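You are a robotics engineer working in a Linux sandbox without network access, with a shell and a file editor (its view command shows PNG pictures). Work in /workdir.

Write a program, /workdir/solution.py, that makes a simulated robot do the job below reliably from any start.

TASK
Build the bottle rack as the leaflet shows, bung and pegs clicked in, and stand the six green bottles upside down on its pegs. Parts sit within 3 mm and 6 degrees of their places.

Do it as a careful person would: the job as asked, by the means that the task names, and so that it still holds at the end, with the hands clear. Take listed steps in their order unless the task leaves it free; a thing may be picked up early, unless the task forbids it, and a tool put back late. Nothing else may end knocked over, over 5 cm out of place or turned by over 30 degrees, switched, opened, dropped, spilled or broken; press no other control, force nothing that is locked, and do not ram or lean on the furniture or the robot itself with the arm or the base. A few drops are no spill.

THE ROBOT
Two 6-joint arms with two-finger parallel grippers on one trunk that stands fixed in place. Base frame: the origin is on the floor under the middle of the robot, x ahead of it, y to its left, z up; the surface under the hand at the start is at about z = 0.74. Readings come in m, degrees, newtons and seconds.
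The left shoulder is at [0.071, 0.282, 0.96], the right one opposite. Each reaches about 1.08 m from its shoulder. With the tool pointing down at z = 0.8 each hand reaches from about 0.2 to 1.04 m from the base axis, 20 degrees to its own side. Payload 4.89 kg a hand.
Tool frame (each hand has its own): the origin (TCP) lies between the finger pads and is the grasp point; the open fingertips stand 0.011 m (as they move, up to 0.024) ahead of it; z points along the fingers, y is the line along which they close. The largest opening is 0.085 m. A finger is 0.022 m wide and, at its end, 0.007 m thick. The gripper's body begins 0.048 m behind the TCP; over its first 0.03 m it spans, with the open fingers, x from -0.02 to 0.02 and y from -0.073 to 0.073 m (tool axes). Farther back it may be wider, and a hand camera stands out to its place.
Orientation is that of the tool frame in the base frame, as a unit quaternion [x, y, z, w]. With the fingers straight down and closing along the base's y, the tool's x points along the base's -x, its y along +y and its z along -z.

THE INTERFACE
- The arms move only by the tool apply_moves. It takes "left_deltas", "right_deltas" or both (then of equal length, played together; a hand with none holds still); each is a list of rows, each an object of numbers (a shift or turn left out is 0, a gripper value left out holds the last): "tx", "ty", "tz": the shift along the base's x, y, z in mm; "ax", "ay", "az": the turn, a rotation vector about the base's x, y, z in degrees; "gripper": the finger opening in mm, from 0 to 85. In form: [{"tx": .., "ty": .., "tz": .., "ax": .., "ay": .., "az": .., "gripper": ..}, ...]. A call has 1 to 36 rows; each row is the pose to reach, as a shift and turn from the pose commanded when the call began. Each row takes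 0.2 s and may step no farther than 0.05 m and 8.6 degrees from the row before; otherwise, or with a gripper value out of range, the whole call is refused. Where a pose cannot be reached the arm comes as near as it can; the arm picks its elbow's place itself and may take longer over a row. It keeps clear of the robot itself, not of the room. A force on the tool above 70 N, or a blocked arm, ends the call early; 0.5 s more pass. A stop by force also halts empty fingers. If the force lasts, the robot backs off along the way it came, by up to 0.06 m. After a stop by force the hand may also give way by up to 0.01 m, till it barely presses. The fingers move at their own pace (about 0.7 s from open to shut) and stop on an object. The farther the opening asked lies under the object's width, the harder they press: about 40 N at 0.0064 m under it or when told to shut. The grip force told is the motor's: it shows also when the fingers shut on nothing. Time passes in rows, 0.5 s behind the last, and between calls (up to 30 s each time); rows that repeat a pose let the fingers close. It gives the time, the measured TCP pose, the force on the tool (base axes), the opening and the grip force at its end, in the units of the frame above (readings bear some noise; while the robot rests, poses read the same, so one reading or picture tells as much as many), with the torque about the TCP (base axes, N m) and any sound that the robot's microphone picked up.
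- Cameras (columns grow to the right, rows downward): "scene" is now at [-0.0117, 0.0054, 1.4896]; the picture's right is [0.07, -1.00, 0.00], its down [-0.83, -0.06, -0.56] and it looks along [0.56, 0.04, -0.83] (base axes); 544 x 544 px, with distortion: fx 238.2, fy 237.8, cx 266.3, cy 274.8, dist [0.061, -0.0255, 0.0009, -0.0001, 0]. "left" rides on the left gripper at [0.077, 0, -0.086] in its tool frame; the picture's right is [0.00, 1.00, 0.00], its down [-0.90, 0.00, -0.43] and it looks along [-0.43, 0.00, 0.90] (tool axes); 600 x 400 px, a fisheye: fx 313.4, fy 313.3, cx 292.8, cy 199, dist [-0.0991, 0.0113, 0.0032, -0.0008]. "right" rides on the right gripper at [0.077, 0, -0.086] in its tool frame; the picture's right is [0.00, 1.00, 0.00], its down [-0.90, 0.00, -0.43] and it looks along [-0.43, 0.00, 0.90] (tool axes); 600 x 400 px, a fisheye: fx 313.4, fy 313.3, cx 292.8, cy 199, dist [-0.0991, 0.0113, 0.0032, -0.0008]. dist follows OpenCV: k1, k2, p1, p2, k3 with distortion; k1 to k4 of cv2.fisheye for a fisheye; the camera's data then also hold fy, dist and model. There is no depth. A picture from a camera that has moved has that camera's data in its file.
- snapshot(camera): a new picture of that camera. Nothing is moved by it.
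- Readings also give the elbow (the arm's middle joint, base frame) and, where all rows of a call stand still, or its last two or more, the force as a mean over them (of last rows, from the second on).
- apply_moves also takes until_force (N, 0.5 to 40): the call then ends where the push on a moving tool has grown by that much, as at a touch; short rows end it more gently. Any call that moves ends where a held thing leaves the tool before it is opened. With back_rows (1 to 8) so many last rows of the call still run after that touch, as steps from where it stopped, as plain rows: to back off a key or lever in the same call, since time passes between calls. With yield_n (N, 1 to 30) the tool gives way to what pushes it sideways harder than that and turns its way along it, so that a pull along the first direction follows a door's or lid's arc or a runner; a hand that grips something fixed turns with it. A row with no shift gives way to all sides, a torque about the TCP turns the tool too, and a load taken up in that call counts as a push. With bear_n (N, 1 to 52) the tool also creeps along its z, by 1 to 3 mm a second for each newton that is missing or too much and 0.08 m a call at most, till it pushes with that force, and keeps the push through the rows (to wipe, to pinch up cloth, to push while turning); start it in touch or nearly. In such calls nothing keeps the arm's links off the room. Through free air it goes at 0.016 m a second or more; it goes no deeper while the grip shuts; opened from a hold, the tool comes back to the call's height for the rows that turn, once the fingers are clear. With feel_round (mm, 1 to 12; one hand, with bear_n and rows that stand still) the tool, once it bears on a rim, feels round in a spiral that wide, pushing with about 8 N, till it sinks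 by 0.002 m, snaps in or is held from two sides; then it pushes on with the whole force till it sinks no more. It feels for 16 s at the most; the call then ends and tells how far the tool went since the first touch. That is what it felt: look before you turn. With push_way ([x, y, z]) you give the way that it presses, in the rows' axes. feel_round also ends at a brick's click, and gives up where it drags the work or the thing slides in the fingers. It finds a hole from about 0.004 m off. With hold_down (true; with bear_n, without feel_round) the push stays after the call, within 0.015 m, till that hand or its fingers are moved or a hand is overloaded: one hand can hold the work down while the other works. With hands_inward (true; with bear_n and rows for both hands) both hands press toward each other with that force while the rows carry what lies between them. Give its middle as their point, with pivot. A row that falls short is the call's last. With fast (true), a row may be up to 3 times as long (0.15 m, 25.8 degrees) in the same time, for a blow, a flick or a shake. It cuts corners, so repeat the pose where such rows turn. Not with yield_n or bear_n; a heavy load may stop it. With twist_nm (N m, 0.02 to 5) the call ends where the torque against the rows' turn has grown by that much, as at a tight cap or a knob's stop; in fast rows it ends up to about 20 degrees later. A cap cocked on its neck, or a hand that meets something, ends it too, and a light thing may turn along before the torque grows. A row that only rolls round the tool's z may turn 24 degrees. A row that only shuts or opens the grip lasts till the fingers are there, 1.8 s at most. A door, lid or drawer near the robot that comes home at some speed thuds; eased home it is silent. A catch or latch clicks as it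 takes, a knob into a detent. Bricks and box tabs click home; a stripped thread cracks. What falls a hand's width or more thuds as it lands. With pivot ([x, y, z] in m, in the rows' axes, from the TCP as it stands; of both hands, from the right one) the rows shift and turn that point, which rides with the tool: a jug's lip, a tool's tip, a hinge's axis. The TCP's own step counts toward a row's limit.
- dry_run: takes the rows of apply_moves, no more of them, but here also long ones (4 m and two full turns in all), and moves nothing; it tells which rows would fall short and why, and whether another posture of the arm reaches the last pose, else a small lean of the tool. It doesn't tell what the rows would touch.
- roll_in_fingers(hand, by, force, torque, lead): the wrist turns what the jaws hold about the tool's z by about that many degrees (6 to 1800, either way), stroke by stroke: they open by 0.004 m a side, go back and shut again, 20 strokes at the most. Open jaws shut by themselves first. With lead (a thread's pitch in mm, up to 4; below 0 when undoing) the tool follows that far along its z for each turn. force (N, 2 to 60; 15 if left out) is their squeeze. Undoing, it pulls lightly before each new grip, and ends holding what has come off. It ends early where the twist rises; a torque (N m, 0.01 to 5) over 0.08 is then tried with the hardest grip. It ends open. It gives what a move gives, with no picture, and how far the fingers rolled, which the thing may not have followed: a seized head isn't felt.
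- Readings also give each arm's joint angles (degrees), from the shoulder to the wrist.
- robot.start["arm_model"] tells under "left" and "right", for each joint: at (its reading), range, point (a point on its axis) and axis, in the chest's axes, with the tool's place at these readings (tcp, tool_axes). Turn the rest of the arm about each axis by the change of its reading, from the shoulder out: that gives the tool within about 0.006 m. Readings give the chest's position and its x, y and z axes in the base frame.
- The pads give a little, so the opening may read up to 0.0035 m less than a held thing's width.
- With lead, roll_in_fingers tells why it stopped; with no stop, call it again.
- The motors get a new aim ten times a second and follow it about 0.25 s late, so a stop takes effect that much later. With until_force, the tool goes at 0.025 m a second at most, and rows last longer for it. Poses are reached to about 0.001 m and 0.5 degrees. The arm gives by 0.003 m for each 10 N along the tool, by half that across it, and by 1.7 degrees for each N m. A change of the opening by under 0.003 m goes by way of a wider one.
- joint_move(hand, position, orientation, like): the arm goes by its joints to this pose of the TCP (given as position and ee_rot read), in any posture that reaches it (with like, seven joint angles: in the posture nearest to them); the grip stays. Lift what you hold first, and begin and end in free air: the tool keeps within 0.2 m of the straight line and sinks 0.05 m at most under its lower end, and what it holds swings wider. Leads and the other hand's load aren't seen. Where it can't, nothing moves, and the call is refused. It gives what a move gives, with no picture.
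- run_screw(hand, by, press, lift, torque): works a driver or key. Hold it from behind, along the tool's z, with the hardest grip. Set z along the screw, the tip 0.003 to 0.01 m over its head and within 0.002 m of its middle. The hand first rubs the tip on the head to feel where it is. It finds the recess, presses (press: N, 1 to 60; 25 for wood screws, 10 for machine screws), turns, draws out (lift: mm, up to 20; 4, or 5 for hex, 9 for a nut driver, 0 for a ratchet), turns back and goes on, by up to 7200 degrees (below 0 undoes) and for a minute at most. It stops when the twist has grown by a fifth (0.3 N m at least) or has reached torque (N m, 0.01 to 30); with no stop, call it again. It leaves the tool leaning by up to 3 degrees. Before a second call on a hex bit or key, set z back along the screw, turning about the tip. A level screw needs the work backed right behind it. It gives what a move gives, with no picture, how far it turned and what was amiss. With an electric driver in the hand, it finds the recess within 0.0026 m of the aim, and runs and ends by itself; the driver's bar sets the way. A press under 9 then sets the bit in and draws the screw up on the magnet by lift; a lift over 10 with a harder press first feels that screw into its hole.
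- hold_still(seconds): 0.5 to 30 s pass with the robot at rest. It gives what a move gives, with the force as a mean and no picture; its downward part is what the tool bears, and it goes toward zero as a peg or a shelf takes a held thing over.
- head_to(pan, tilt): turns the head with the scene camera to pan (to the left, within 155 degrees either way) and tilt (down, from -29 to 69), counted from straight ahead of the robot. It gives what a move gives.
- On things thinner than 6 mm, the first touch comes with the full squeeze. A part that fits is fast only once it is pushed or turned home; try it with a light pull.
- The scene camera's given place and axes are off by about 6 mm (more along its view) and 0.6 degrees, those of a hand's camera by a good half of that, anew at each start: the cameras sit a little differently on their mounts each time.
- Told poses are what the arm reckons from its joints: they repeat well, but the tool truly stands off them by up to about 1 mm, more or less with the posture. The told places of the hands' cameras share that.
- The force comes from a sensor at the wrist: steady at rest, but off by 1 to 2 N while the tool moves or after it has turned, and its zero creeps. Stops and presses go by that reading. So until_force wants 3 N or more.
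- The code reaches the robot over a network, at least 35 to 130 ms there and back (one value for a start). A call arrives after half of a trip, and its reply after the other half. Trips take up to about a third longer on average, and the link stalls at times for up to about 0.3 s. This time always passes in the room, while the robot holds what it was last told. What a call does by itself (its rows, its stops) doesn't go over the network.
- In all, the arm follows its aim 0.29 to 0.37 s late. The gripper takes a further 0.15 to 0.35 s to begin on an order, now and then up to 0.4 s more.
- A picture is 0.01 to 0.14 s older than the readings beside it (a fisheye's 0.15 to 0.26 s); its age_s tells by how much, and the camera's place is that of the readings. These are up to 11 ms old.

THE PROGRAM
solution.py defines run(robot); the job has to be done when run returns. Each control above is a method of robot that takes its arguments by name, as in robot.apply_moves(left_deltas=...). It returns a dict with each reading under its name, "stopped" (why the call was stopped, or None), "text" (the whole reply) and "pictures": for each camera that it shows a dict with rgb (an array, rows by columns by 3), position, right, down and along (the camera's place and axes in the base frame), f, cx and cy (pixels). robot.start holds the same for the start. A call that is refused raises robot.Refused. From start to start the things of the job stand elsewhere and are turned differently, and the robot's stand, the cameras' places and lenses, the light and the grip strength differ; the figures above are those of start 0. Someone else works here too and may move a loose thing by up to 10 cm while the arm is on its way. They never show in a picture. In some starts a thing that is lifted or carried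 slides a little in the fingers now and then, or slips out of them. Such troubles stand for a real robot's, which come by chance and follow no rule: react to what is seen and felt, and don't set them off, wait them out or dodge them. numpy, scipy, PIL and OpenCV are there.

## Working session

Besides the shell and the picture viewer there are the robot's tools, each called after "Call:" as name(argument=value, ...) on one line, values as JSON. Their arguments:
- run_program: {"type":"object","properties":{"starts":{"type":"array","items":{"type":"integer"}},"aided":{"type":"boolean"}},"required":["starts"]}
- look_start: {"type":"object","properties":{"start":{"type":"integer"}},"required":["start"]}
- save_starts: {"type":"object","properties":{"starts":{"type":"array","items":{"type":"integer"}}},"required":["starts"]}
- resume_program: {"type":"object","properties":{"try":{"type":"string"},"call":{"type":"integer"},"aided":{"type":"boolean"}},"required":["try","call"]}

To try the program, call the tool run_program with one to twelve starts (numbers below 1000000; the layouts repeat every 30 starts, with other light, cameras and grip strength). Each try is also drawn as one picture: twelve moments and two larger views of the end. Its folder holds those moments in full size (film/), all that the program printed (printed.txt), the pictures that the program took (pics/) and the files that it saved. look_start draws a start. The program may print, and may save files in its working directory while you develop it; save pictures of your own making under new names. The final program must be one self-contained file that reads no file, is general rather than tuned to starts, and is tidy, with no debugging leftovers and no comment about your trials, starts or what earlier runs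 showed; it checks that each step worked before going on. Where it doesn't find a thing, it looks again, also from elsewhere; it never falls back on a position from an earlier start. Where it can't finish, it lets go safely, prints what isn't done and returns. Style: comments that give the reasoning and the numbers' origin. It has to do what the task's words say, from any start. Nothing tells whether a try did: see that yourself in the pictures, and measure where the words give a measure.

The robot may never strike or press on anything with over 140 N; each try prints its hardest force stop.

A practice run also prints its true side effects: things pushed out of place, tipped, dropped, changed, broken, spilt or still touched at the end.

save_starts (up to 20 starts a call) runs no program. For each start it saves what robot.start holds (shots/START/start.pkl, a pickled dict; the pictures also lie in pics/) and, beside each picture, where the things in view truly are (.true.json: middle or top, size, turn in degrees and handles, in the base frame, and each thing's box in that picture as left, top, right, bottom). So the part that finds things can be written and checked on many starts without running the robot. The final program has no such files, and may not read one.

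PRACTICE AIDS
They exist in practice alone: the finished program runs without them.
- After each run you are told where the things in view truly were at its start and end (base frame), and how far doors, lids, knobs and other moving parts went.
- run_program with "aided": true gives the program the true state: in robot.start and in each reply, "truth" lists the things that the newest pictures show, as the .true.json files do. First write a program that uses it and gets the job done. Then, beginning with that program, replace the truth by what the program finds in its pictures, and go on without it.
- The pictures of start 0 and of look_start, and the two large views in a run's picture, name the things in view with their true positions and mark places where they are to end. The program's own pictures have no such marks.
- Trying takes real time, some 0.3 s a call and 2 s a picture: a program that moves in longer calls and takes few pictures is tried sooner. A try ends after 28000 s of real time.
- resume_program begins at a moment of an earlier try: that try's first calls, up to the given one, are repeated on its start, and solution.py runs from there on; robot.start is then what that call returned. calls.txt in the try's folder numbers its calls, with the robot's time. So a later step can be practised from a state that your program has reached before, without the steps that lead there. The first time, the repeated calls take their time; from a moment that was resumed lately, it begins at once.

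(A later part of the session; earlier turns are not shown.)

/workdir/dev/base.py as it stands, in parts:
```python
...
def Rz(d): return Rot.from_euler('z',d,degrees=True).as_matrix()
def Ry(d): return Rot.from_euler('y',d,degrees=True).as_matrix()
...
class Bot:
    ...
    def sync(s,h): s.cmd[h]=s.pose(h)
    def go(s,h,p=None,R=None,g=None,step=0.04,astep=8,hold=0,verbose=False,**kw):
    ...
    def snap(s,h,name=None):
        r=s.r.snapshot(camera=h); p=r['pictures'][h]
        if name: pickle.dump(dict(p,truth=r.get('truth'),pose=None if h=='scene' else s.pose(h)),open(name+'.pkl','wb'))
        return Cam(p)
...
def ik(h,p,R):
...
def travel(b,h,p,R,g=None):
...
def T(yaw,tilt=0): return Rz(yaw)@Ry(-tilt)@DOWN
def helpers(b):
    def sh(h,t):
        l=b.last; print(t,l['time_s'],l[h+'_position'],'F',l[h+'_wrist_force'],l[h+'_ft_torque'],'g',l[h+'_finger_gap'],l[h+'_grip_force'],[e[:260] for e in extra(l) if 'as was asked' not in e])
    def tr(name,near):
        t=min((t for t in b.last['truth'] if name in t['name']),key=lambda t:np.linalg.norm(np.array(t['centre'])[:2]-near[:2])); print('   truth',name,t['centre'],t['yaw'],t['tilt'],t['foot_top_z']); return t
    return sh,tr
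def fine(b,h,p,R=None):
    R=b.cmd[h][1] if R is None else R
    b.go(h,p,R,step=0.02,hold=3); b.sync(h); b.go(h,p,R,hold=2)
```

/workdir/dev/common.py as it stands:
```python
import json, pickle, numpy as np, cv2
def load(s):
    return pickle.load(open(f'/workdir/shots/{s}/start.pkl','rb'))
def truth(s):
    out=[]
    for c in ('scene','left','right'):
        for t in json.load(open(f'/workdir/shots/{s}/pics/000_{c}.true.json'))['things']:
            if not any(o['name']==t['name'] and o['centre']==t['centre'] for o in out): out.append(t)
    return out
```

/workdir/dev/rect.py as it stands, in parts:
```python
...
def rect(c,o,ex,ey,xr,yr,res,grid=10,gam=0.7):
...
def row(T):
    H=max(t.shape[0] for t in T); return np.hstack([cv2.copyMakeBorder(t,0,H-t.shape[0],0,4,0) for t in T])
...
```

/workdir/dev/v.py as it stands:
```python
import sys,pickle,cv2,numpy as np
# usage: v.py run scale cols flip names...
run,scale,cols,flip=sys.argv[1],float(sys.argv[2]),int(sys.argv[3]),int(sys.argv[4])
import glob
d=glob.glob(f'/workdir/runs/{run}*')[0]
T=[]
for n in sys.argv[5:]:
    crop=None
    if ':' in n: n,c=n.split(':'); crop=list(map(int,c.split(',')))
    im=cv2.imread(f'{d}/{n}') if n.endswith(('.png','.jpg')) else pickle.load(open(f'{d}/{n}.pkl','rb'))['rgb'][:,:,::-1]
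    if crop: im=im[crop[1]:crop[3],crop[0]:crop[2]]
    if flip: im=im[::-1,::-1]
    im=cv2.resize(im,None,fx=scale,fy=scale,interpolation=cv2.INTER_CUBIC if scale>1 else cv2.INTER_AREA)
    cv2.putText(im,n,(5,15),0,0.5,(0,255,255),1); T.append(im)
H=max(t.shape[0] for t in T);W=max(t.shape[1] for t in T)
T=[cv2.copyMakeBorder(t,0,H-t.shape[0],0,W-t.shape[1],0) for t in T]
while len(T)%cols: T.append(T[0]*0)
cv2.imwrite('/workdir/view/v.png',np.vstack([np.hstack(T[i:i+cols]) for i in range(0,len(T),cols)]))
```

```bash
cd /workdir
cat > /tmp/a.py <<'EOF'
import sys; sys.path.insert(0,'/workdir/dev')
from rect import *
o=[0.5,-0.2,1.05]
cv2.imwrite('view/v.png',row([rect(L('012',n),o,[-1,0,0],[0,0,1],xr,(-40,260),0.5,20,0.45) for n,xr in (('side',(-80,130)),('front',(-100,100)),('front15',(-100,100)))]))
EOF
python3 /tmp/a.py
cat dev/base.py > solution.py && cat >> solution.py <<'EOF'

def run(robot):
    b=Bot(robot); sh,tr=helpers(b)
    L,R='left','right'
    for k,(src,dst,yaw) in enumerate((((0.564,0.149,0.74),(0.7835,0.2),40),((0.818,0.357,0.744),(0.788,0.108),40),((0.69,0.388,0.744),(0.792,0.016),40),((0.609,0.412,0.744),(0.68,0.195),40))):
        src=np.array(src)
        tl=[30,30,0,20][k]
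        travel(b,L,[*src[:2],1.0],T(-90,tl),60)
        fine(b,L,src+[0,0,0.145]); b.go(L,g=0,hold=3); sh(L,'grip')
        b.go(L,[*src[:2],1.08],hold=3); sh(L,'lift'); tr('beer',src); b.snap(L,'neck%d'%k)
        H=np.array([0.55,0.07,1.0])
        travel(b,L,H+[0,0,0.08],T(-90,tl))
        # bottle level, foot toward the right hand
        RL=T(-90,tl-90) if False else Rz(-70)@Ry(-90)@T(0,tl)
        print(ik(L,H,RL))
        travel(b,L,H,RL); b.go(L,hold=3); sh(L,'level'); tr('beer',H-[0,0.07,0]); b.snap(L,'level%d'%k)
        ax=Rz(-70)@[1,0,0]
        RR=Rz(110)@Ry(-90)@T(0,30)
        G=H+ax*(0.145-0.012)
        print(ik(R,G,RR))
        travel(b,R,G+ax*0.06,RR,85); b.go(R,hold=2); b.snap(R,'meet%d'%k)
        fine(b,R,G); sh(R,'at'); b.go(R,g=0,hold=3); sh(R,'grip'); sh(L,'   L')
        b.go(L,g=60,hold=3); b.go(L,H-ax*0.08,hold=2); tr('beer',H-[0,0.07,0]); b.snap(L,'given%d'%k); sh(R,'alone')
        travel(b,L,[0.55,0.35,1.05],T(-90,0))
        travel(b,R,[0.55,-0.05,1.1],T(yaw,30))
        travel(b,R,[*dst,1.0],T(yaw,30)); fine(b,R,[*dst,0.99]); b.snap(R,'over%d'%k); tr('beer',np.array(dst))
        b.go(R,[*dst,0.905],step=0.004,until_force=8); sh(R,'down'); tr('beer',np.array(dst))
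        b.go(R,g=70,hold=3); b.sync(R); b.go(R,[*dst,0.98],step=0.02); tr('beer',np.array(dst))
        travel(b,R,[0.55,-0.25,1.05],T(yaw,30))
        if k==1: break
EOF
```

```text
(no output)
```

View /workdir/view/v.png

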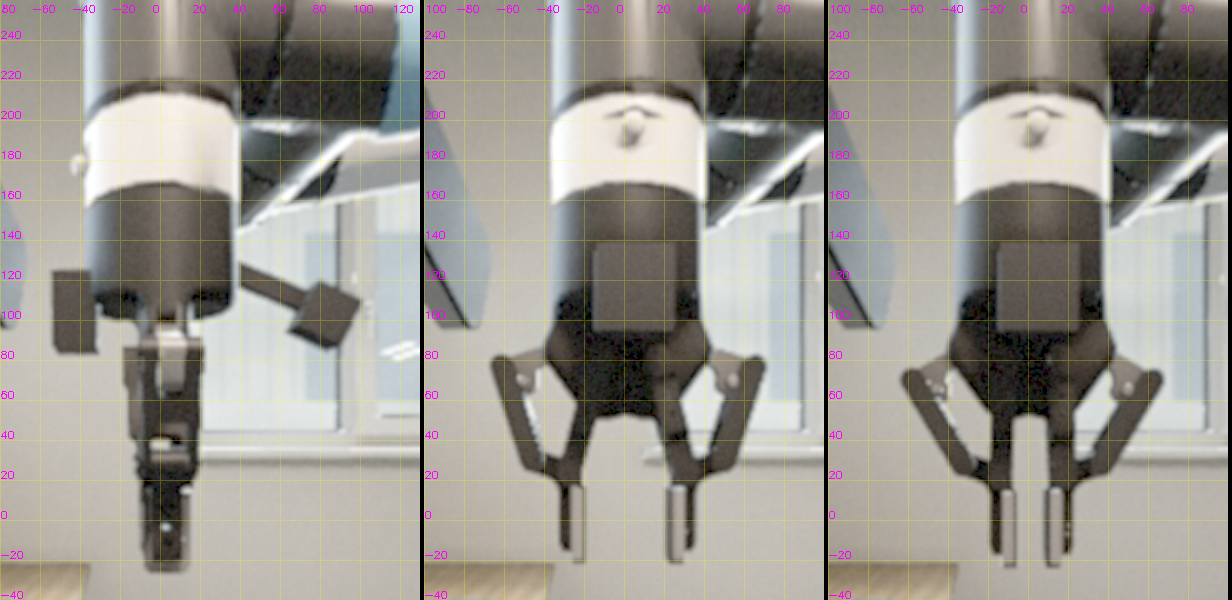

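Call:
resume_program(try="007_start0", call=168, aided=true)

```text
start 0: the program ran to its end; ended at 424 s after 62 calls; force stops 0; side effects: drier bottle6 broken; picture: runs/013_start0/film.png
truly, at the start (base frame, m): drip pan middle [0.735, 0.105, 0.749], turned -87.0 degrees; peg rail middle [0.735, -0.148, 0.755], turned 0.0 degrees; peg rail middle [0.735, -0.224, 0.755], turned 0.0 degrees; stubby beer bottle middle [0.627, 0.515, 0.819], turned -136.0 degrees; stubby beer bottle middle [0.69, 0.388, 0.819], turned 70.0 degrees; stubby beer bottle middle [0.729, 0.473, 0.819], turned 88.0 degrees; stubby beer bottle middle [0.564, 0.149, 0.815], turned 95.0 degrees; stubby beer bottle middle [0.609, 0.412, 0.819], turned -87.0 degrees; stubby beer bottle middle [0.818, 0.357, 0.819], turned 39.0 degrees; drain bung middle [0.657, -0.31, 0.756], turned 167.0 degrees; bottle peg middle [1.011, -0.22, 0.78], turned 38.0 degrees; bottle peg middle [0.707, -0.418, 0.78], turned 144.0 degrees; bottle peg middle [0.75, -0.278, 0.784], turned -164.0 degrees; bottle peg middle [0.812, -0.302, 0.784], turned 178.0 degrees; bottle peg middle [0.903, -0.03, 0.78], turned 91.0 degrees; bottle peg middle [1.007, -0.316, 0.78], turned -93.0 degrees
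truly, at the end (base frame, m): drip pan middle [0.735, 0.105, 0.749], turned -87.0 degrees; peg rail middle [0.788, 0.108, 0.755], turned 93.0 degrees; peg rail middle [0.684, 0.103, 0.755], turned 93.0 degrees; stubby beer bottle middle [0.627, 0.515, 0.819], turned -136.0 degrees; stubby beer bottle middle [0.69, 0.388, 0.819], turned 70.0 degrees; stubby beer bottle middle [0.729, 0.473, 0.819], turned 88.0 degrees; stubby beer bottle middle [0.573, 0.118, 0.768], turned -142.0 degrees; stubby beer bottle middle [0.609, 0.412, 0.819], turned -87.0 degrees; stubby beer bottle middle [-8.328, 5.002, -59.929], turned -124.0 degrees; drain bung middle [0.738, 0.059, 0.757], turned 167.0 degrees; bottle peg middle [0.783, 0.2, 0.798], turned 67.0 degrees; bottle peg middle [0.684, 0.103, 0.798], turned 174.0 degrees; bottle peg middle [0.792, 0.016, 0.798], turned -136.0 degrees; bottle peg middle [0.688, 0.011, 0.798], turned -152.0 degrees; bottle peg middle [0.788, 0.108, 0.798], turned 121.0 degrees; bottle peg middle [0.68, 0.195, 0.798], turned -63.0 degrees
31, 0.25, -0.27] g 0.0288 39.8 []
lift 355.3 [0.8177, 0.3568, 1.0797] F [3.2, -3.7, -5.5] [0.24, 0.35, -0.32] g 0.0256 39.8 []
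   truth beer [0.817, 0.357, 1.004] 43.0 0 [0.929, 1.08]
(array([  -2.59017443, -146.36239821,   36.90993235,   50.23557331]), np.float64(0.5260549984961782))
TRAVEL ['left hand out of reach, approached as far as the arm can: row 29 (row 29: joint 4 at its end (1 is at the shoulder); short by 0.005 m and 5.0 degrees)']
level 366.3 [0.5509, 0.0689, 1.024] F [2.5, -5.4, -12.4] [-1.19, -0.99, 0.09] g 0.0256 40.4 []
   truth beer [0.593, 0.012, 0.998] 56.0 70 [0.935, 1.061]
(array([  3.1931774 , 153.39759508,  34.00044878, 121.135984  ]), np.float64(0.7059319005649493))
at 382.3 [0.5953, -0.055, 0.9997] F [-0.1, 3.3, -1.0] [0.02, 0.22, 0.28] g 0.0853 0.1 []
grip 384.8 [0.5955, -0.055, 0.9997] F [0.2, 3.4, -1.1] [0.03, 0.19, 0.32] g 0.0 31.2 []
   L 384.8 [0.5509, 0.0689, 1.024] F [2.2, -5.8, -12.5] [-1.21, -1.0, 0.17] g 0.0256 40.2 []
SHORT time_s: 387.7
left_position: [0.5495, 0.0761, 1.0227]
left_ee_rot: [0.274, 0.581, -0.35, 0.681]
left_wrist_force: [2.9, -5.9, -11.0]
left_ft_torque: [-1.34, -1.11, 0.09]
left_finger_gap: 0.0601
left_grip_force: 0.2
left_joint angles: [3.4, 43.7, 0.0, 123.8, 272.5, 42.0, 13.2]
left_elbow: [0.3529, 0.3952, 1.267]
left hand out of reach, approached as far as the arm can: row 1 (row 1: joint 4 at its end (1 is at the shoulder); short by 0.021 m and 1.0 degrees)
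right_position: [0.5954, -0.055, 0.9997]
right_ee_rot: [-0.411, 0.289, 0.708, 0.497]
right_wrist_force: [0.2, 2.9, -1.0]
right_ft_torque: [0.0, 0.19, 0.3]
right_finger_gap: 0.0
right_grip_force: 31.1
right_joint angles: [3.1, 63.8, 0.0, 60.8, -28.7, 33.7, 121.2]
right_elbow: [0.44, -0.392, 1.1478]
left joints allow a turn about the tool's z of: [180.0, -160.0]
chest position: [-0.0001, -0.0, 0.9597]
chest axes: [[1.0, 0.0, 0.0], [0.0, 1.0, 0.0], [0.0, 0.0, 1.0]]
head pan, tilt: [4.2, 55.9]
   truth beer [0.573, 0.118, 0.768] -142.0 90 [0.732, 0.804]
alone 387.7 [0.5954, -0.055, 0.9997] F [0.2, 2.9, -1.0] [0.0, 0.19, 0.3] g 0.0 31.1 ['left hand out of reach, approached as far as the arm can: row 1 (row 1: joint 4 at its end (1 is at the shoulder); short by 0.021 m and 1.0 degrees)']
   truth beer [0.573, 0.118, 0.768] -142.0 90 [0.732, 0.804]
down 417.3 [0.7879, 0.108, 0.9048] F [-0.2, 0.2, 0.3] [-0.07, 0.0, 0.0] g 0.0 31.1 []
   truth beer [0.573, 0.118, 0.768] -142.0 90 [0.732, 0.804]
   truth beer [0.573, 0.118, 0.768] -142.0 90 [0.732, 0.804]
```

```bash
cd /workdir && head -5 runs/013*/printed.txt; python3 dev/v.py 013 1 2 1 neck0 level0 meet0 given0 over0 over1
```

```text
grip 273.5 [0.564, 0.1489, 0.8878] F [2.1, -5.3, 3.1] [0.25, 0.32, -0.29] g 0.0259 39.5 []
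lift 275.9 [0.5637, 0.1498, 1.0805] F [3.0, -4.3, -5.3] [0.32, 0.31, -0.31] g 0.0259 39.4 []
   truth beer [0.563, 0.152, 1.008] 93.0 0 [0.932, 1.083]
(array([  -2.59017443, -146.36239821,   36.90993235,   50.23557331]), np.float64(0.5260549984961782))
TRAVEL ['left hand out of reach, approached as far as the arm can: row 29 (row 29: joint 4 at its end (1 is at the shoulder); short by 0.005 m and 5.0 degrees)']
```

View /workdir/view/v.png

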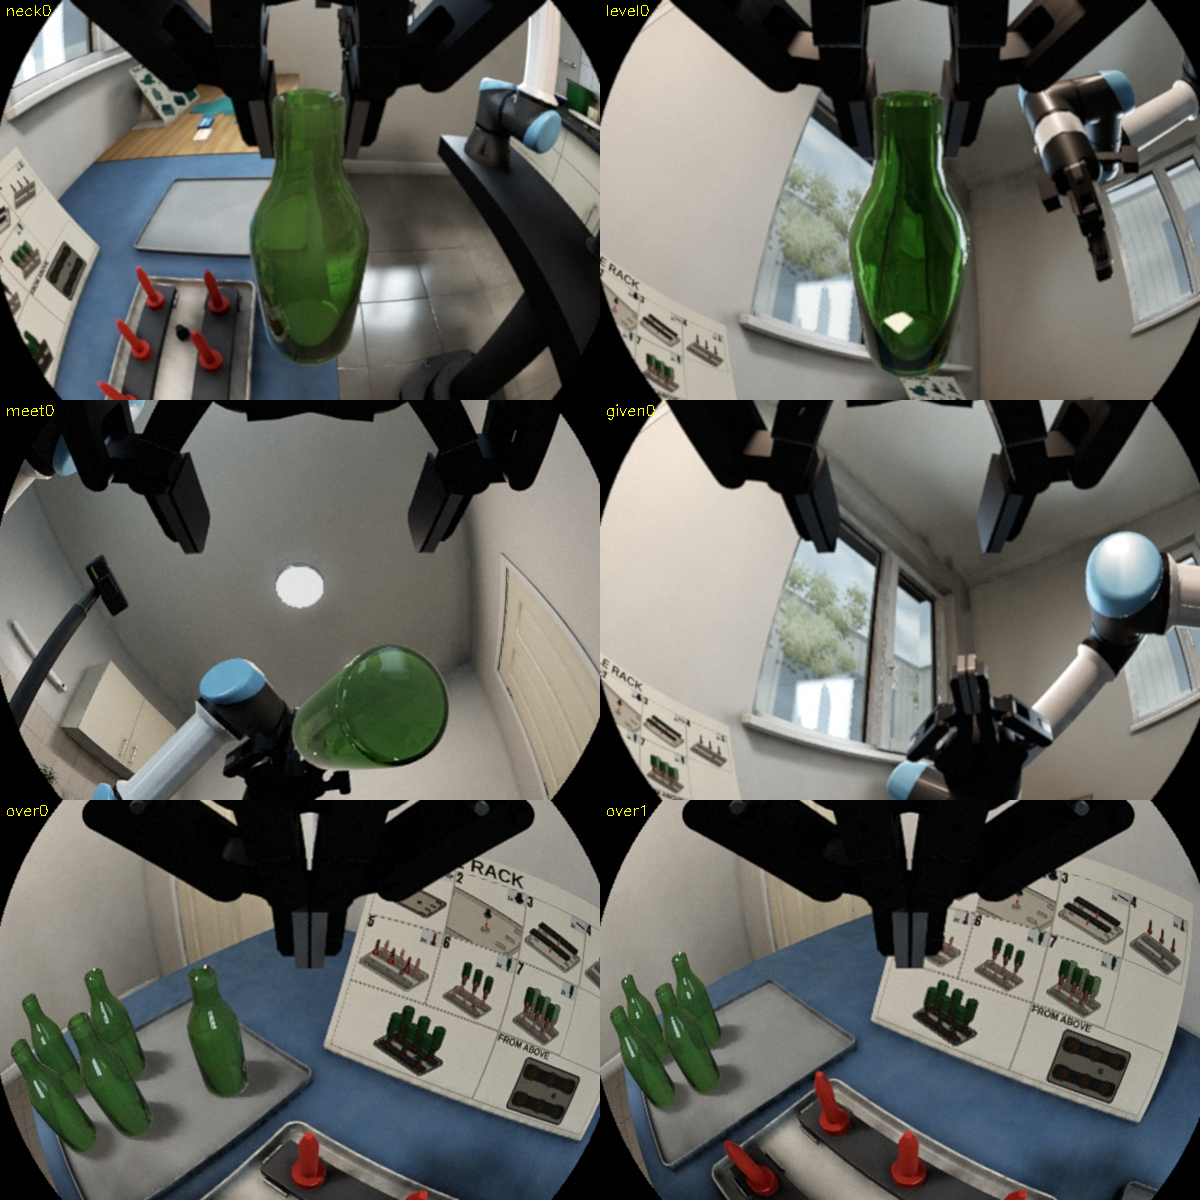

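```bash
mkdir -p /workdir/src && cd /workdir
cat > src/a_head.py <<'EOF'
"""Build the bottle rack and stand six bottles upside down on its pegs."""
import numpy as np
import cv2
from scipy import ndimage
from scipy.spatial.transform import Rotation

TABLE_Z = 0.74
UP = np.array([0.0, 0.0, 1.0])
CAMERA_AT = np.array([0.077, 0.0, -0.086])
CAMERA_ALONG = np.array([-0.43, 0.0, 0.903])

PAN_LENGTH, PAN_WIDTH, PAN_HEIGHT = 0.296, 0.200, 0.018
PAN_FLOOR = 0.004
DRAIN_X = 0.046
SEAT_Y = 0.052
RAIL_LENGTH, RAIL_WIDTH, RAIL_HEIGHT = 0.264, 0.046, 0.0145
STUD_PITCH, STUD_HEIGHT = 0.092, 0.0085
PEG_HEIGHT, BUNG_HEIGHT, BOTTLE_HEIGHT = 0.080, 0.024, 0.150


class Setback(Exception):
    """A step went wrong in a way that looking again and retrying may cure."""


class Dropped(Setback):
    """The thing carried has left the fingers."""


class GiveUp(Exception):
    """The job cannot be finished."""


def unit(v):
    return np.asarray(v, float) / np.linalg.norm(v)


def about(axis, degrees):
    return Rotation.from_euler(axis, degrees, degrees=True).as_matrix()


def tool_axes(yaw, slant=0.0):
    """Fingers down, then slanted toward the heading yaw; the camera trails behind."""
    return about("z", yaw) @ about("y", -slant) @ np.diag([-1.0, 1.0, -1.0])


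def heading_of(v):
    return float(np.degrees(np.arctan2(v[1], v[0])))


def wrap(degrees, period=360.0):
    return (degrees + period / 2) % period - period / 2


def apart(a, b):
    """Distance seen from above."""
    return float(np.hypot(a[0] - b[0], a[1] - b[1]))


EOF
cat > src/c_arm.py <<'EOF'
def fingertip(gap):
    """How far the fingertips stand ahead of the TCP: they swing on 57 mm links,
    from 24 mm when shut to 11 mm when fully open."""
    return 0.024 - 0.057 + np.sqrt(0.057 ** 2 - (gap / 2 - 0.005) ** 2)


def hand_spheres(gap):
    """The hand as rows of (x, y, z, radius) in the tool frame."""
    tip, half = fingertip(gap), gap / 2
    spheres = [(0.082, 0, -0.100, 0.020), (0.055, 0, -0.115, 0.014), (-0.042, 0, -0.104, 0.026),
               (0, 0, -0.075, 0.028), (0, 0, -0.115, 0.040), (0, 0, -0.160, 0.042), (0, 0, -0.200, 0.042)]
    for side in (1, -1):
        for x in (0.005, -0.005):
            spheres += [(x, side * (half + 0.005), tip - back, 0.008) for back in (0.007, 0.019, 0.031)]
        spheres += [(0, side * (half + 0.017), tip - 0.052, 0.017),
                    (0, side * (half / 2 + 0.037), -0.054, 0.017), (0, side * 0.055, -0.078, 0.018)]
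    return np.array(spheres)


def clearance(spheres, obstacles):
    """Least distance from spheres to obstacles. An obstacle is a row (x0, y0, x1, y1,
    radius, top): a line on the table, thickened by the radius and raised to the top."""
    if len(obstacles) == 0:
        return 1.0
    start, line = obstacles[:, :2], obstacles[:, 2:4] - obstacles[:, :2]
    offset = spheres[:, None, :2] - start
    share = np.clip((offset * line).sum(2) / ((line ** 2).sum(1) + 1e-12), 0, 1)
    beside = np.linalg.norm(offset - share[..., None] * line, axis=2) - obstacles[:, 4]
    above = spheres[:, None, 2] - obstacles[:, 5]
    distance = np.where((beside > 0) & (above > 0), np.hypot(beside, above), np.maximum(beside, above))
    return float((distance - spheres[:, None, 3]).min())


class Arm:
    """One arm: its kinematics, and moves given as poses in the base frame."""

    def __init__(self, robot, name):
        self.robot, self.name = robot, name
        self.side = 1 if name == "left" else -1
        model = robot.start["arm_model"][name]
        point, lateral = np.array(model["point"]), np.array(model["axis"][1])
        link = lambda a, b: np.linalg.norm(np.cross(point[b] - point[a], lateral))
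        self.base = point[0] + robot.start["chest position"]
        self.upper, self.fore, self.wrist_link = link(1, 3), link(3, 4), link(5, 6)
        self.wrist_offset = abs((point[6] - point[0]) @ lateral)
        self.tool_length = np.linalg.norm(model["tcp"] - point[6])
        self.load = None
        self.read(robot.start)
        self.aim = (self.position, self.axes)

    def read(self, reply):
        self.reply = reply
        self.position = np.array(reply[self.name + "_position"])
        self.axes = Rotation.from_quat(reply[self.name + "_ee_rot"]).as_matrix()
        self.gap = reply[self.name + "_finger_gap"]
        self.force = np.array(reply[self.name + "_wrist_force"])

    def posture(self, position, axes):
        """Closed-form inverse kinematics, elbow up. Gives the angles that fix the tool's
        orientation (heading of the arm's plane, wrist pitch, swing and roll), how much reach
        is left, whether the joints allow it, and spheres round the wrist and the forearm."""
        wrist = position - self.tool_length * axes[:, 2] - self.base
        radius = max(np.hypot(wrist[0], wrist[1]), self.wrist_offset)
        heading = np.arctan2(wrist[1], wrist[0]) + self.side * np.arcsin(self.wrist_offset / radius)
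        ahead = np.array([np.cos(heading), np.sin(heading), 0.0])
        inward = self.side * np.array([ahead[1], -ahead[0], 0.0])
        pitch = np.arctan2(-axes[:, 2] @ ahead, -axes[2, 2])
        swing = np.arccos(np.clip(axes[:, 2] @ inward, -1, 1))
        link = np.cos(pitch) * ahead - np.sin(pitch) * UP
        roll = -self.side * np.arctan2(link @ axes[:, 1], -link @ axes[:, 0])
        knee = wrist - self.wrist_link * link
        span = np.hypot(knee @ ahead, knee[2])
        elbow = np.arccos(np.clip((span ** 2 - self.upper ** 2 - self.fore ** 2)
                                  / (2 * self.upper * self.fore), -1, 1))
        forearm = np.arctan2(knee @ ahead, knee[2]) + np.arctan2(
            self.upper * np.sin(elbow), self.fore + self.upper * np.cos(elbow))
        angles = np.degrees([heading, pitch, swing, roll])
        # The joints' ranges less a margin; a swing near 0 or 180 is the wrist's singularity.
        allowed = (np.degrees(elbow) < 155 and -55 < np.degrees(forearm - pitch) < 200
                   and 15 < angles[2] < 165 and abs(angles[3]) < 165 and radius > 0.22)
        end = knee - self.wrist_offset * inward
        back = -np.sin(forearm) * ahead - np.cos(forearm) * UP
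        centres = [wrist, knee, knee - 0.02 * link, (knee + end) / 2, end, end + 0.08 * back, end + 0.16 * back]
        spheres = np.c_[self.base + np.array(centres), np.full(len(centres), 0.048)]
        return angles, self.upper + self.fore - span, allowed, spheres

    def axes_at(self, angles):
        heading, pitch, swing, roll = angles
        return (about("ZYX", [heading, pitch, self.side * (swing - 90)]) @ tool_axes(0)
                @ about("z", -self.side * roll))

    def reaches(self, position, axes, spare=0.006):
        _, left, allowed, _ = self.posture(position, axes)
        return allowed and left >= spare

    def spheres(self, position, axes, gap, load=None):
        local = hand_spheres(gap) if load is None else np.vstack([hand_spheres(gap), load.spheres()])
        return np.vstack([np.c_[position + local[:, :3] @ axes.T, local[:, 3]], self.posture(position, axes)[3]])

    def line(self, start, end, step=0.035, turn=8.0):
        """Poses from start to end. The orientation goes by way of the wrist's own angles,
        so it never turns the way round that would run a joint into its stop."""
        first, last = self.posture(*start)[0], self.posture(*end)[0]
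        change = last - first
        probes = [self.axes_at(first + change * k / 8) for k in range(9)]
        arc = 8 * max(Rotation.from_matrix(b @ a.T).magnitude() for a, b in zip(probes, probes[1:]))
        rows = int(max(1, np.ceil(np.linalg.norm(end[0] - start[0]) / step), np.ceil(np.degrees(arc) / turn)))
        return [(start[0] + (end[0] - start[0]) * k / rows, self.axes_at(first + change * k / rows))
                for k in range(1, rows + 1)]

    def play(self, poses, gap=None, settle=0, **options):
        """Run through poses. Returns True if a touch that was asked for ended the move."""
        poses = list(poses) + [poses[-1]] * settle
        self.heard = ""
        for first in range(0, len(poses), 36):
            part = poses[first:first + 36]
            rows = []
            for position, axes in part:
                turn = Rotation.from_matrix(axes @ self.aim[1].T).as_rotvec(degrees=True)
                values = np.r_[(position - self.aim[0]) * 1000, turn]
                rows.append(dict(zip(("tx", "ty", "tz", "ax", "ay", "az"), values.tolist())))
            if gap is not None and first == 0:
                rows[0]["gripper"] = float(np.clip(gap * 1000, 0, 85))
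            reply = self.robot.apply_moves(**{self.name + "_deltas": rows}, **options)
            self.read(reply)
            self.heard += str(reply.get("heard", ""))
            short = "out of reach" in reply["text"]
            # Rows count from the commanded pose, which the robot resets after a stop or a short row.
            self.aim = (self.position, self.axes) if reply["stopped"] or short else part[-1]
            if self.load is not None and self.gap < self.load.gap / 2:
                self.load = None
                raise Dropped("it slipped out of the %s hand" % self.name)
            if reply["stopped"] and "as was asked" in reply["stopped"]:
                return True
            if reply["stopped"] or (short and np.linalg.norm(self.position - part[-1][0]) > 0.01):
                raise Setback(reply["stopped"] or "the %s arm fell short" % self.name)
        return False

    def move(self, position, axes=None, step=0.035, **options):
        goal = (np.asarray(position, float), self.aim[1] if axes is None else axes)
        return self.play(self.line(self.aim, goal, step), **options)

    def move_exactly(self, position, axes=None, step=0.02, **options):
        """Move through free air, and take out what is left over of earlier stops."""
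        axes = self.aim[1] if axes is None else axes
        for _ in range(3):
            self.move(position, axes, step, settle=2, **options)
            twist = np.degrees(Rotation.from_matrix(axes @ self.axes.T).magnitude())
            if np.linalg.norm(self.position - position) < 0.0006 and twist < 0.4:
                break
            self.aim = (self.position, self.axes)

    def fingers(self, gap):
        self.play([self.aim], gap=gap, settle=1)

    def within_reach(self, position, axes):
        """The pose, drawn in toward the arm's base as far as its reach demands."""
        inward = unit((self.base - position) * [1, 1, 0])
        for _ in range(60):
            if self.posture(position, axes)[1] >= 0.004:
                break
            position = position + 0.005 * inward
        return position, axes

    def travel(self, position, axes, obstacles, gap=None, settle=3):
        """Go up, across and down, at the lowest height that clears the obstacles well."""
        start, goal = self.aim, (np.asarray(position, float), axes)
        across = [start] + self.line(start, goal)
        width = max(self.gap, gap or 0)
        # Things may have been shifted since they were seen, so a long way gives them a wide berth.
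        wide = obstacles + [0, 0, 0, 0, min(0.1, apart(start[0], goal[0])), 0]
        best = None
        for height in np.arange(min(start[0][2], goal[0][2]), 1.24, 0.015):
            level = [self.within_reach(np.array([p[0], p[1], max(p[2], height)]), r) for p, r in across]
            body = np.vstack([self.spheres(p, r, width, self.load) for p, r in level])
            room = min(clearance(body, obstacles), clearance(body, wide[wide[:, 5] < TABLE_Z + 0.2]))
            if best is None or room > best[0] + 0.002:
                best = (room, level)
            if room > 0.018:
                break
        poses = []
        for a, b in zip([start] + best[1], best[1] + [goal]):
            if np.linalg.norm(a[0] - b[0]) > 1e-5 or not np.allclose(a[1], b[1]):
                poses += self.line(a, b, 0.04, 8.4)
        self.play(poses or [goal], gap=gap, settle=settle)


EOF
cat > dev/skeleton.py <<'EOF'
import pickle
class Load:
    def __init__(s,gap,pts): s.gap=gap; s.p=np.array(pts)
    def spheres(s): return s.p
class Spy:
    """logs unexplained movement of things"""
    def __init__(s,robot):
        s.r=robot; s.start=robot.start; s.Refused=robot.Refused; s.n=0; s.last=robot.start
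        s.T=[dict(t) for t in robot.start['truth'] if 'tray' not in t['name']]; s.held={}; s.rel={}
    def __getattr__(s,k):
        def f(**kw):
            r=getattr(s.r,k)(**kw); s.n+=1; prev=s.last
            if 'left_position' in r: s.last=r
            from scipy.optimize import linear_sum_assignment
            for name in set(t['name'] for t in s.T):
                old=[t for t in s.T if t['name']==name]; new=[t for t in r['truth'] if t['name']==name]
                if not new: continue
                C=np.array([[np.linalg.norm(np.array(a['centre'])-b['centre'])**0.5 for b in new] for a in old])
                for i,j in zip(*linear_sum_assignment(C)):
                    d=np.array(new[j]['centre'])-old[i]['centre']
                    if np.linalg.norm(d)>0.006 and not any(old[i] is v for v in s.held.values()):
                        print('  !MOVED call',s.n,r.get('time_s'),name,old[i]['centre'],'by',d.round(3),'yaw',old[i]['yaw'],new[j]['yaw'],'tilt',new[j]['tilt'],'hands',prev['left_position'],prev['right_position'],'->',s.last['left_position'],s.last['right_position'])
                    old[i].update(new[j])
            if 'left_position' in r:
              for h,t in s.held.items():
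                R=Rotation.from_quat(r[h+'_ee_rot']).as_matrix(); rel=R.T@(np.array(t['centre'])-r[h+'_position'])
                if h in s.rel and np.linalg.norm(rel-s.rel[h])>0.0022: print('  !SLID call',s.n,r['time_s'],h,t['name'],'tool',((rel-s.rel[h])*1000).round(1),'world',(R@(rel-s.rel[h])*1000).round(1),'tilt',t['tilt'],'at',t['centre'],'gap',r[h+'_finger_gap'],'tcp',prev[h+'_position'],r[h+'_position'])
                s.rel[h]=rel
            ex=[l for l in r['text'].split('\n') if not l.startswith(('left_','right_','chest','head','time_s','stops so','pictures','heard: snap')) and 'joints allow' not in l and 'as was asked' not in l]
            if ex and k!='snapshot': print('  !TEXT call',s.n,ex)
            return r
        return f
def run(robot):
    robot=Spy(robot)
    L,R=Arm(robot,'left'),Arm(robot,'right')
    def things(n): return [t for t in robot.T if n in t['name']]
    def foot(t): return np.array([*t['centre'][:2],t['foot_top_z'][0]])
    def snap(arm,tag):
        n=arm if isinstance(arm,str) else arm.name
        r=robot.snapshot(camera=n); p=dict(r['pictures'][n]); p['png']=cv2.imencode('.png',p.pop('rgb'))[1]
        pickle.dump(dict(p,truth=robot.T,held=robot.held,hand=n,arms={a.name:(a.position,a.axes,a.gap) for a in(L,R)}),open('%03d_%s.pkl'%(robot.n,tag),'wb'))
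    pan=things('drip')[0]
    def panpt(x,y,z): return foot(pan)+about('z',pan['yaw'])@[x,y,z]
    def obst(skip=None):
        o=[]
        for t in robot.T:
            if t is skip or any(t is v for v in robot.held.values()): continue
            x,y,z=foot(t); top=t['foot_top_z'][1]
            if 'beer' in t['name']: o+=[(x,y,x,y,0.028,z+0.105),(x,y,x,y,0.014 if t['tilt']<20 else 0.028,top)]
            if 'e peg' in t['name']: o+=[(x,y,x,y,0.008,top)]
        o.append((0.5,0,0.5,0,2,0.735))
        return np.array(o)
    def choose(arm,p,slant,gap,rise,ob,yaws=None,prefer=0):
        best=None; h=heading_of(p-arm.base)
        for yaw in (h+np.arange(-90,91,10) if yaws is None else yaws):
            A=tool_axes(yaw,slant)
            if not(arm.reaches(p,A) and arm.reaches(p+UP*rise,A)): continue
            c=clearance(arm.spheres(p,A,gap),ob[:-1])
            cost=abs(wrap(yaw-h/2-prefer))/90+max(0,0.025-c)*200
            if best is None or cost<best[0]: best=(cost,A,c,yaw)
        if best is None: raise Setback('no reach')
        if best[2]<0.008: print('  tight',best[2])
        return best[1],best[3]
    def look(arm,p,dist,yaws,slants,tag,gap=None):
        for sl in slants:
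            for yaw in yaws:
                A=tool_axes(yaw,sl); q=p-A@(CAMERA_ALONG*dist+CAMERA_AT)
                if arm.reaches(q,A) and clearance(arm.spheres(q,A,0.085),obst())>0.02:
                    arm.travel(q,A,obst(),gap=gap); snap(arm,tag); return
        print('no look',tag)
    def take(arm,t,spheres):
        arm.fingers(0); robot.held[arm.name]=t; robot.rel.pop(arm.name,None)
        if arm.gap<0.005: raise Setback('missed')
        arm.load=Load(arm.gap,[(*(arm.axes.T@(np.array(c)-arm.position)),r) for c,r in spheres])
    def free(arm,gap):
        arm.load=None; robot.held.pop(arm.name,None); arm.fingers(gap); arm.aim=(arm.position,arm.axes)
    def pick(arm,t,h,slant,gap,height,rad,tag):
        p=foot(t); rise=height-h+0.045
        A,yaw=choose(arm,p+UP*h,slant,gap,rise,obst(t))
        look(arm,p+UP*height/2,0.27,sorted([yaw-60,yaw+60],key=abs)+[yaw],(0,15,30),tag+'_look',0.085)
        for i in range(3):
            p=foot(t); A,yaw=choose(arm,p+UP*h,slant,gap,rise,obst(t))
            arm.travel(p+UP*(h+rise),A,obst(),gap=gap); snap(arm,tag+'_hover')
            if apart(p,foot(t))<0.003: break
        arm.move_exactly(p+UP*h,A)
        take(arm,t,[(p+UP*z,rad) for z in np.arange(rad,height,rad)])
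        arm.move(p+UP*(h+rise),step=0.02)
    def push(dst,h,slant,tag):
        for i in range(3):
            p=dst(); A,yaw=choose(R,p+UP*h,slant,0.035,0.05,obst())
            R.travel(p+UP*(h+0.05),A,obst()); snap(R,tag+'_over')
            if apart(p,dst())<0.003: break
        off=foot(robot.held['right'])-R.position
        R.move_exactly(p-off+UP*0.012,A)
        R.play([R.aim],settle=12,bear_n=15,push_way=[0,0,-1]); R.aim=(R.position,R.axes)
        ok='snap' in R.heard; print(tag,'push',ok,round((R.position+off-p)[2]*1000,1),R.force,R.reply['time_s'])
        return ok
    def attempt(f,*a):
        for i in range(2):
            try: return f(*a)
            except Setback as e:
                print('SETBACK',robot.n,repr(e))
                for arm in(L,R):
                    t=robot.held.get(arm.name)
                    if t is not None:
                        free(arm,0.085); robot.hold_still(seconds=3); print('   lies',t); snap(arm,'drop')
                        if t['centre'][2]>0.7: look(arm,np.array(t['centre']),0.27,(0,30,-30),(0,15,30),'drop_look'); look(arm,np.array(t['centre']),0.27,(70,-70),(0,15,30),'drop_look')
                        if t['tilt']>10 or t['centre'][2]<0.7: return
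    high=np.array([(0.5,0,0.5,0,2,1.06)])
    for arm,pts in((L,((0.72,0.35),(0.47,0.15),(0.42,0.5))),(R,((0.72,-0.2),(0.72,-0.45),(0.47,-0.1),(0.42,-0.5)))):
        for x,y in pts: arm.travel([x,y,1.11],tool_axes(0),high); snap(arm,'survey')
    snap('scene','scene')
    for arm in(L,R):
        h=heading_of(foot(pan)-arm.base)
        look(arm,foot(pan),0.32,(h/2,h),(-10,0,10,20),'calib')
        for d in(-80,0,80):
            arm.travel(panpt(DRAIN_X,0,0.14),tool_axes(h/2+d),obst()); snap(arm,'calib')
        if arm is L: L.travel([0.42,0.5,1.08],tool_axes(0),obst())
    def bung():
        pick(R,things('bung')[0],0.0365,0,0.04,0.024,0.011,'bung')
        push(lambda:panpt(DRAIN_X,0,0.005),0.0365,0,'bung'); free(R,0.035); R.move(R.aim[0]+UP*0.04)
    attempt(bung)
    def rail(t,side):
        look(R,foot(t),0.28,(0,),(-20,-10,0,10),'rail_look',0.085)
        for i in range(3):
            p=foot(t); A=tool_axes(wrap(t['yaw'],180))
            R.travel(p+UP*0.08,A,obst(),gap=0.056); snap(R,'rail_hover')
            if apart(p,foot(t))<0.003: break
        R.move_exactly(p+UP*0.025,A)
        take(R,t,[(p+A[:,0]*x+UP*0.02,0.025) for x in np.linspace(-.115,.115,7)]); R.move(p+UP*0.08,step=0.02)
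        for i in range(3):
            p=panpt(0,side*SEAT_Y,0.004); A,yaw=choose(R,p+UP*0.025,0,0.056,0.04,obst(),[pan['yaw'],pan['yaw']+180])
            R.travel(p+UP*0.065,A,obst()); snap(R,'rail_over')
            if apart(p,panpt(0,side*SEAT_Y,0))<0.003: break
        R.move_exactly(p+UP*0.042,A); R.move(p+UP*0.023,step=0.003,settle=1); print('rail',((R.position-p)*1000).round(1),R.force)
        free(R,0.056); R.move(R.aim[0]+UP*0.04); print('  ',t['foot_top_z'],t['tilt'])
        look(R,foot(pan),0.28,(20,40),(-10,0,10,20),'rail_in',0.085)
    rails=things('rail')
    for t,side in zip(rails,(1,-1)): attempt(rail,t,side)
    def peg(t,r,x):
        pick(R,t,0.06,25,0.04,0.08,0.015,'peg')
        push(lambda:foot(r)+about('z',r['yaw'])@[x,0,RAIL_HEIGHT],0.06,25,'peg'); free(R,0.035); R.move(R.aim[0]+UP*0.05)
    pegs=things('e peg')
    for i,t in enumerate(pegs): attempt(peg,t,rails[i//3],(i%3-1)*STUD_PITCH)
    look(R,foot(pan),0.3,(20,40),(-10,0,10,20),'pegs_in',0.085)
    R.travel([0.5,-0.45,1.05],tool_axes(-60),obst())
    def bottle(t,pg):
        pick(L,t,0.143,30,0.06,0.15,0.028,'bottle')
        H=np.array([0.52,0.07,1.0]); AL=tool_axes(90,-60); AR=tool_axes(-90,-60)
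        snap(L,'bottle_neck')
        L.travel(H,AL,obst()); snap(L,'bottle_level'); print('level',t['centre'],t['tilt'])
        c=np.array(t['centre']); G=c+unit(c-L.position)*0.063
        R.travel(G-[0,0.07,0],AR,obst(),gap=0.085); snap(R,'bottle_meet')
        R.move_exactly(G,AR); take(R,t,[(c+[0,y,0],0.028) for y in(-0.05,0,0.047)])
        free(L,0.06); L.move(H+[0,0.06,0.02],settle=2); snap(L,'bottle_given'); print('given',t['centre'],t['tilt'],R.gap)
        L.travel([0.48,0.45,1.08],tool_axes(30),obst(),settle=0)
        for i in range(3):
            p=foot(pg); A,yaw=choose(R,p+UP*0.15,30,0.068,0.085,obst())
            R.travel(p+UP*0.24,A,obst()); snap(R,'bottle_over')
            if apart(p,foot(pg))<0.003: break
        print('over',((np.array(t['centre'])-R.position)*1000).round(1),t['tilt'])
        R.move_exactly(p+UP*0.226,A); R.move(p+UP*0.14,step=0.005,until_force=6); print('down',((R.position-p)*1000).round(1))
        free(R,0.068); R.move(R.aim[0]+UP*0.05,step=0.015); print('  placed',((np.array(t['centre'])-foot(pg))*1000).round(1),t['tilt'])
    for t,pg in zip(things('beer'),sorted(pegs[:3],key=lambda t:-apart(t['centre'],R.base))+sorted(pegs[3:],key=lambda t:-apart(t['centre'],R.base))):
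        attempt(bottle,t,pg)
        attempt(lambda:R.travel([0.5,-0.35,1.05],tool_axes(-60),obst(),settle=0))
    look(R,foot(pan)+UP*0.15,0.25,(20,40),(0,10,20),'done',0.085); snap('scene','done_scene')
EOF
cat src/a_head.py src/c_arm.py dev/skeleton.py > solution.py
```

```text
(no output)
```

Call:
run_program(starts=[0], aided=true)

```text
start 0: the program ran to its end; ended at 577 s after 306 calls; force stops 0; side effects: none; picture: runs/014_start0/film.png
truly, at the start (base frame, m): drip pan middle [0.735, 0.105, 0.749], turned -87.0 degrees; peg rail middle [0.735, -0.148, 0.755], turned 0.0 degrees; peg rail middle [0.735, -0.224, 0.755], turned 0.0 degrees; stubby beer bottle middle [0.627, 0.515, 0.819], turned -136.0 degrees; stubby beer bottle middle [0.69, 0.388, 0.819], turned 70.0 degrees; stubby beer bottle middle [0.729, 0.473, 0.819], turned 88.0 degrees; stubby beer bottle middle [0.564, 0.149, 0.815], turned 95.0 degrees; stubby beer bottle middle [0.609, 0.412, 0.819], turned -87.0 degrees; stubby beer bottle middle [0.818, 0.357, 0.819], turned 39.0 degrees; drain bung middle [0.657, -0.31, 0.756], turned 167.0 degrees; bottle peg middle [1.011, -0.22, 0.78], turned 38.0 degrees; bottle peg middle [0.707, -0.418, 0.78], turned 144.0 degrees; bottle peg middle [0.75, -0.278, 0.784], turned -164.0 degrees; bottle peg middle [0.812, -0.302, 0.784], turned 178.0 degrees; bottle peg middle [0.903, -0.03, 0.78], turned 91.0 degrees; bottle peg middle [1.007, -0.316, 0.78], turned -93.0 degrees
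truly, at the end (base frame, m): drip pan middle [0.735, 0.105, 0.749], turned -87.0 degrees; peg rail middle [0.787, 0.108, 0.755], turned 93.0 degrees; peg rail middle [0.683, 0.103, 0.755], turned 93.0 degrees; stubby beer bottle middle [1.013, -0.219, 0.828], turned 150.0 degrees; stubby beer bottle middle [0.608, 0.136, 0.768], turned -174.0 degrees; stubby beer bottle middle [0.768, 0.075, 0.785], turned -114.0 degrees; stubby beer bottle middle [1.003, -0.317, 0.828], turned -98.0 degrees; stubby beer bottle middle [0.84, -0.063, 0.768], turned 99.0 degrees; stubby beer bottle middle [0.588, 0.003, 0.769], turned -89.0 degrees; drain bung middle [0.737, 0.059, 0.757], turned -178.0 degrees; bottle peg middle [1.013, -0.219, 0.78], turned 38.0 degrees; bottle peg middle [0.787, 0.108, 0.798], turned 160.0 degrees; bottle peg middle [0.783, 0.2, 0.798], turned -118.0 degrees; bottle peg middle [0.688, 0.012, 0.798], turned -176.0 degrees; bottle peg middle [0.96, -0.019, 0.765], turned 103.0 degrees; bottle peg middle [1.004, -0.317, 0.78], turned -94.0 degrees
 403.4 right stubby beer bottle tool [ 2.   0.8 -0.3] world [-2.1  0.3 -0.7] tilt 129 at [0.749, 0.099, 0.946] gap 0.0547 tcp [0.5186, -0.0393, 0.9213] [0.7867, 0.1083, 0.9979]
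over [-37.7  -9.3 -51.9] 129
down [-1.000e-01  4.000e-01  1.398e+02]
  !MOVED call 218 413.5 stubby beer bottle [0.749, 0.099, 0.846] by [ 0.019 -0.025 -0.061] yaw -65.0 -114.0 tilt 90 hands [0.4803, 0.4502, 1.0799] [0.7859, 0.1084, 0.8978] -> [0.4802, 0.4502, 1.08] [0.7858, 0.1084, 0.8978]
  placed [-19. -34.  27.] 90
  !MOVED call 229 433.4 stubby beer bottle [0.602, 0.136, 0.768] by [0.006 0.    0.   ] yaw -174.0 -174.0 tilt 90 hands [0.545, 0.1457, 0.8836] [0.4995, -0.3502, 1.05] -> [0.5448, 0.1446, 0.9356] [0.4995, -0.3502, 1.05]
level [0.52, -0.005, 0.998] 89
given [0.52, -0.004, 0.997] 89 0.0547
over [ -2.4  -0.9 -64.8] 179
down [  0.4   0.  152.8]
  placed [-1.  0. 88.] 180
  !SLID call 258 491.3 left stubby beer bottle tool [-2.1  0.1  1.6] world [-0.1 -0.3 -2.6] tilt 88 at [0.52, -0.005, 0.997] gap 0.0256 tcp [0.6089, 0.4119, 0.9392] [0.52, 0.0705, 1.0]
level [0.52, -0.005, 0.997] 88
given [0.52, -0.005, 0.996] 88 0.0544
  !SLID call 268 511.1 right stubby beer bottle tool [2.4 0.  0.4] world [-1.8 -0.5 -1.6] tilt 177 at [0.899, -0.031, 0.915] gap 0.0544 tcp [0.5201, -0.0683, 0.9939] [0.9028, -0.03, 0.9799]
over [ -3.8  -1.  -64.9] 177
down [ 0.000e+00 -2.000e-01  2.197e+02]
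  !MOVED call 272 515.5 stubby beer bottle [0.899, -0.031, 0.895] by [-0.059 -0.032 -0.127] yaw 93.0 99.0 tilt 90 hands [0.4803, 0.4494, 1.0807] [0.903, -0.0302, 0.9597] -> [0.4804, 0.4494, 1.0807] [0.903, -0.0302, 0.9596]
  !MOVED call 272 515.5 bottle peg [0.903, -0.03, 0.78] by [ 0.057  0.011 -0.015] yaw 91.0 103.0 tilt 74 hands [0.4803, 0.4494, 1.0807] [0.903, -0.0302, 0.9597] -> [0.4804, 0.4494, 1.0807] [0.903, -0.0302, 0.9596]
  !TEXT call 272 ['heard: thud']
  placed [-120.  -44.   29.] 90
  !SLID call 284 539.4 left stubby beer bottle tool [-4.3  1.7  2.4] world [-1.7  0.1 -4.9] tilt 85 at [0.519, -0.005, 0.995] gap 0.0259 tcp [0.817, 0.3569, 0.9389] [0.52, 0.0698, 1.0002]
level [0.519, -0.005, 0.995] 85
given [0.519, -0.005, 0.994] 85 0.0547
over [ -5.6  -0.7 -64.3] 175
down [-2.000e-01 -6.000e-01  2.198e+02]
  !MOVED call 301 567.9 stubby beer bottle [0.682, 0.011, 0.914] by [-0.094 -0.008 -0.145] yaw -30.0 -89.0 tilt 88 hands [0.4805, 0.4492, 1.0801] [0.6878, 0.0114, 0.9778] -> [0.4806, 0.4491, 1.0801] [0.6878, 0.0114, 0.9778]
  !TEXT call 301 ['heard: thud']
  placed [-100.   -9.   11.] 88
```

```bash
cd /workdir; head -20 runs/014*/printed.txt | cut -c1-300; du -sh runs/014*; df -h . | tail -1
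```

```text
bung push True -0.4 [-4.3 -3.1 14.9] 85.2
rail [ 0.9 -0.1 29.2] [-1.8 -4.6  8.8]
   [0.744, 0.767] 0
rail [ 0.6  0.3 25.1] [ 1.6 -1.5  1.4]
   [0.744, 0.767] 0
  !TEXT call 83 ['right hand out of reach, approached as far as the arm can: row 9 (row 9: joint 3 at its end (1 is at the shoulder); short by 0.012 m and 0.0 degrees)']
SETBACK 83 Setback('the right arm fell short')
  !TEXT call 84 ['right hand out of reach, approached as far as the arm can: row 1 (row 1: joint 3 at its end (1 is at the shoulder); short by 0.02 m and 0.0 degrees)']
SETBACK 84 Setback('the right arm fell short')
peg push True -0.4 [-2.  -2.4 15. ] 178.4
peg push True -0.4 [-2.7 -2.3 14.6] 206.8
peg push True -0.4 [-3.2 -2.6 14.6] 236.3
  !TEXT call 130 ['right hand out of reach, approached as far as the arm can: row 10 (row 10: joint 3 at its end (1 is at the shoulder); short by 0.012 m and 4.0 degrees)']
SETBACK 130 Setback('the right arm fell short')
  !TEXT call 131 ['right hand out of reach, approached as far as the arm can: row 1 (row 1: joint 3 at its end (1 is at the shoulder); short by 0.016 m and 3.0 degrees)']
SETBACK 131 Setback('the right arm fell short')
  !TEXT call 132 ['right hand out of reach, approached as far as the arm can: row 5 (row 5: joint 3 at its end (1 is at the shoulder); short by 0.034 m and 1.0 degrees)']
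SETBACK 132 Setback('the right arm fell short')
  !TEXT call 133 ['right hand out of reach, approached as far as the arm can: row 1 (row 1: joint 3 at its end (1 is at the shoulder); short by 0.012 m and 1.0 degrees)']
SETBACK 133 Setback('the right arm fell short')
61M	runs/014_start0
/dev/vda        252G  1.6G   80G   2% /
```

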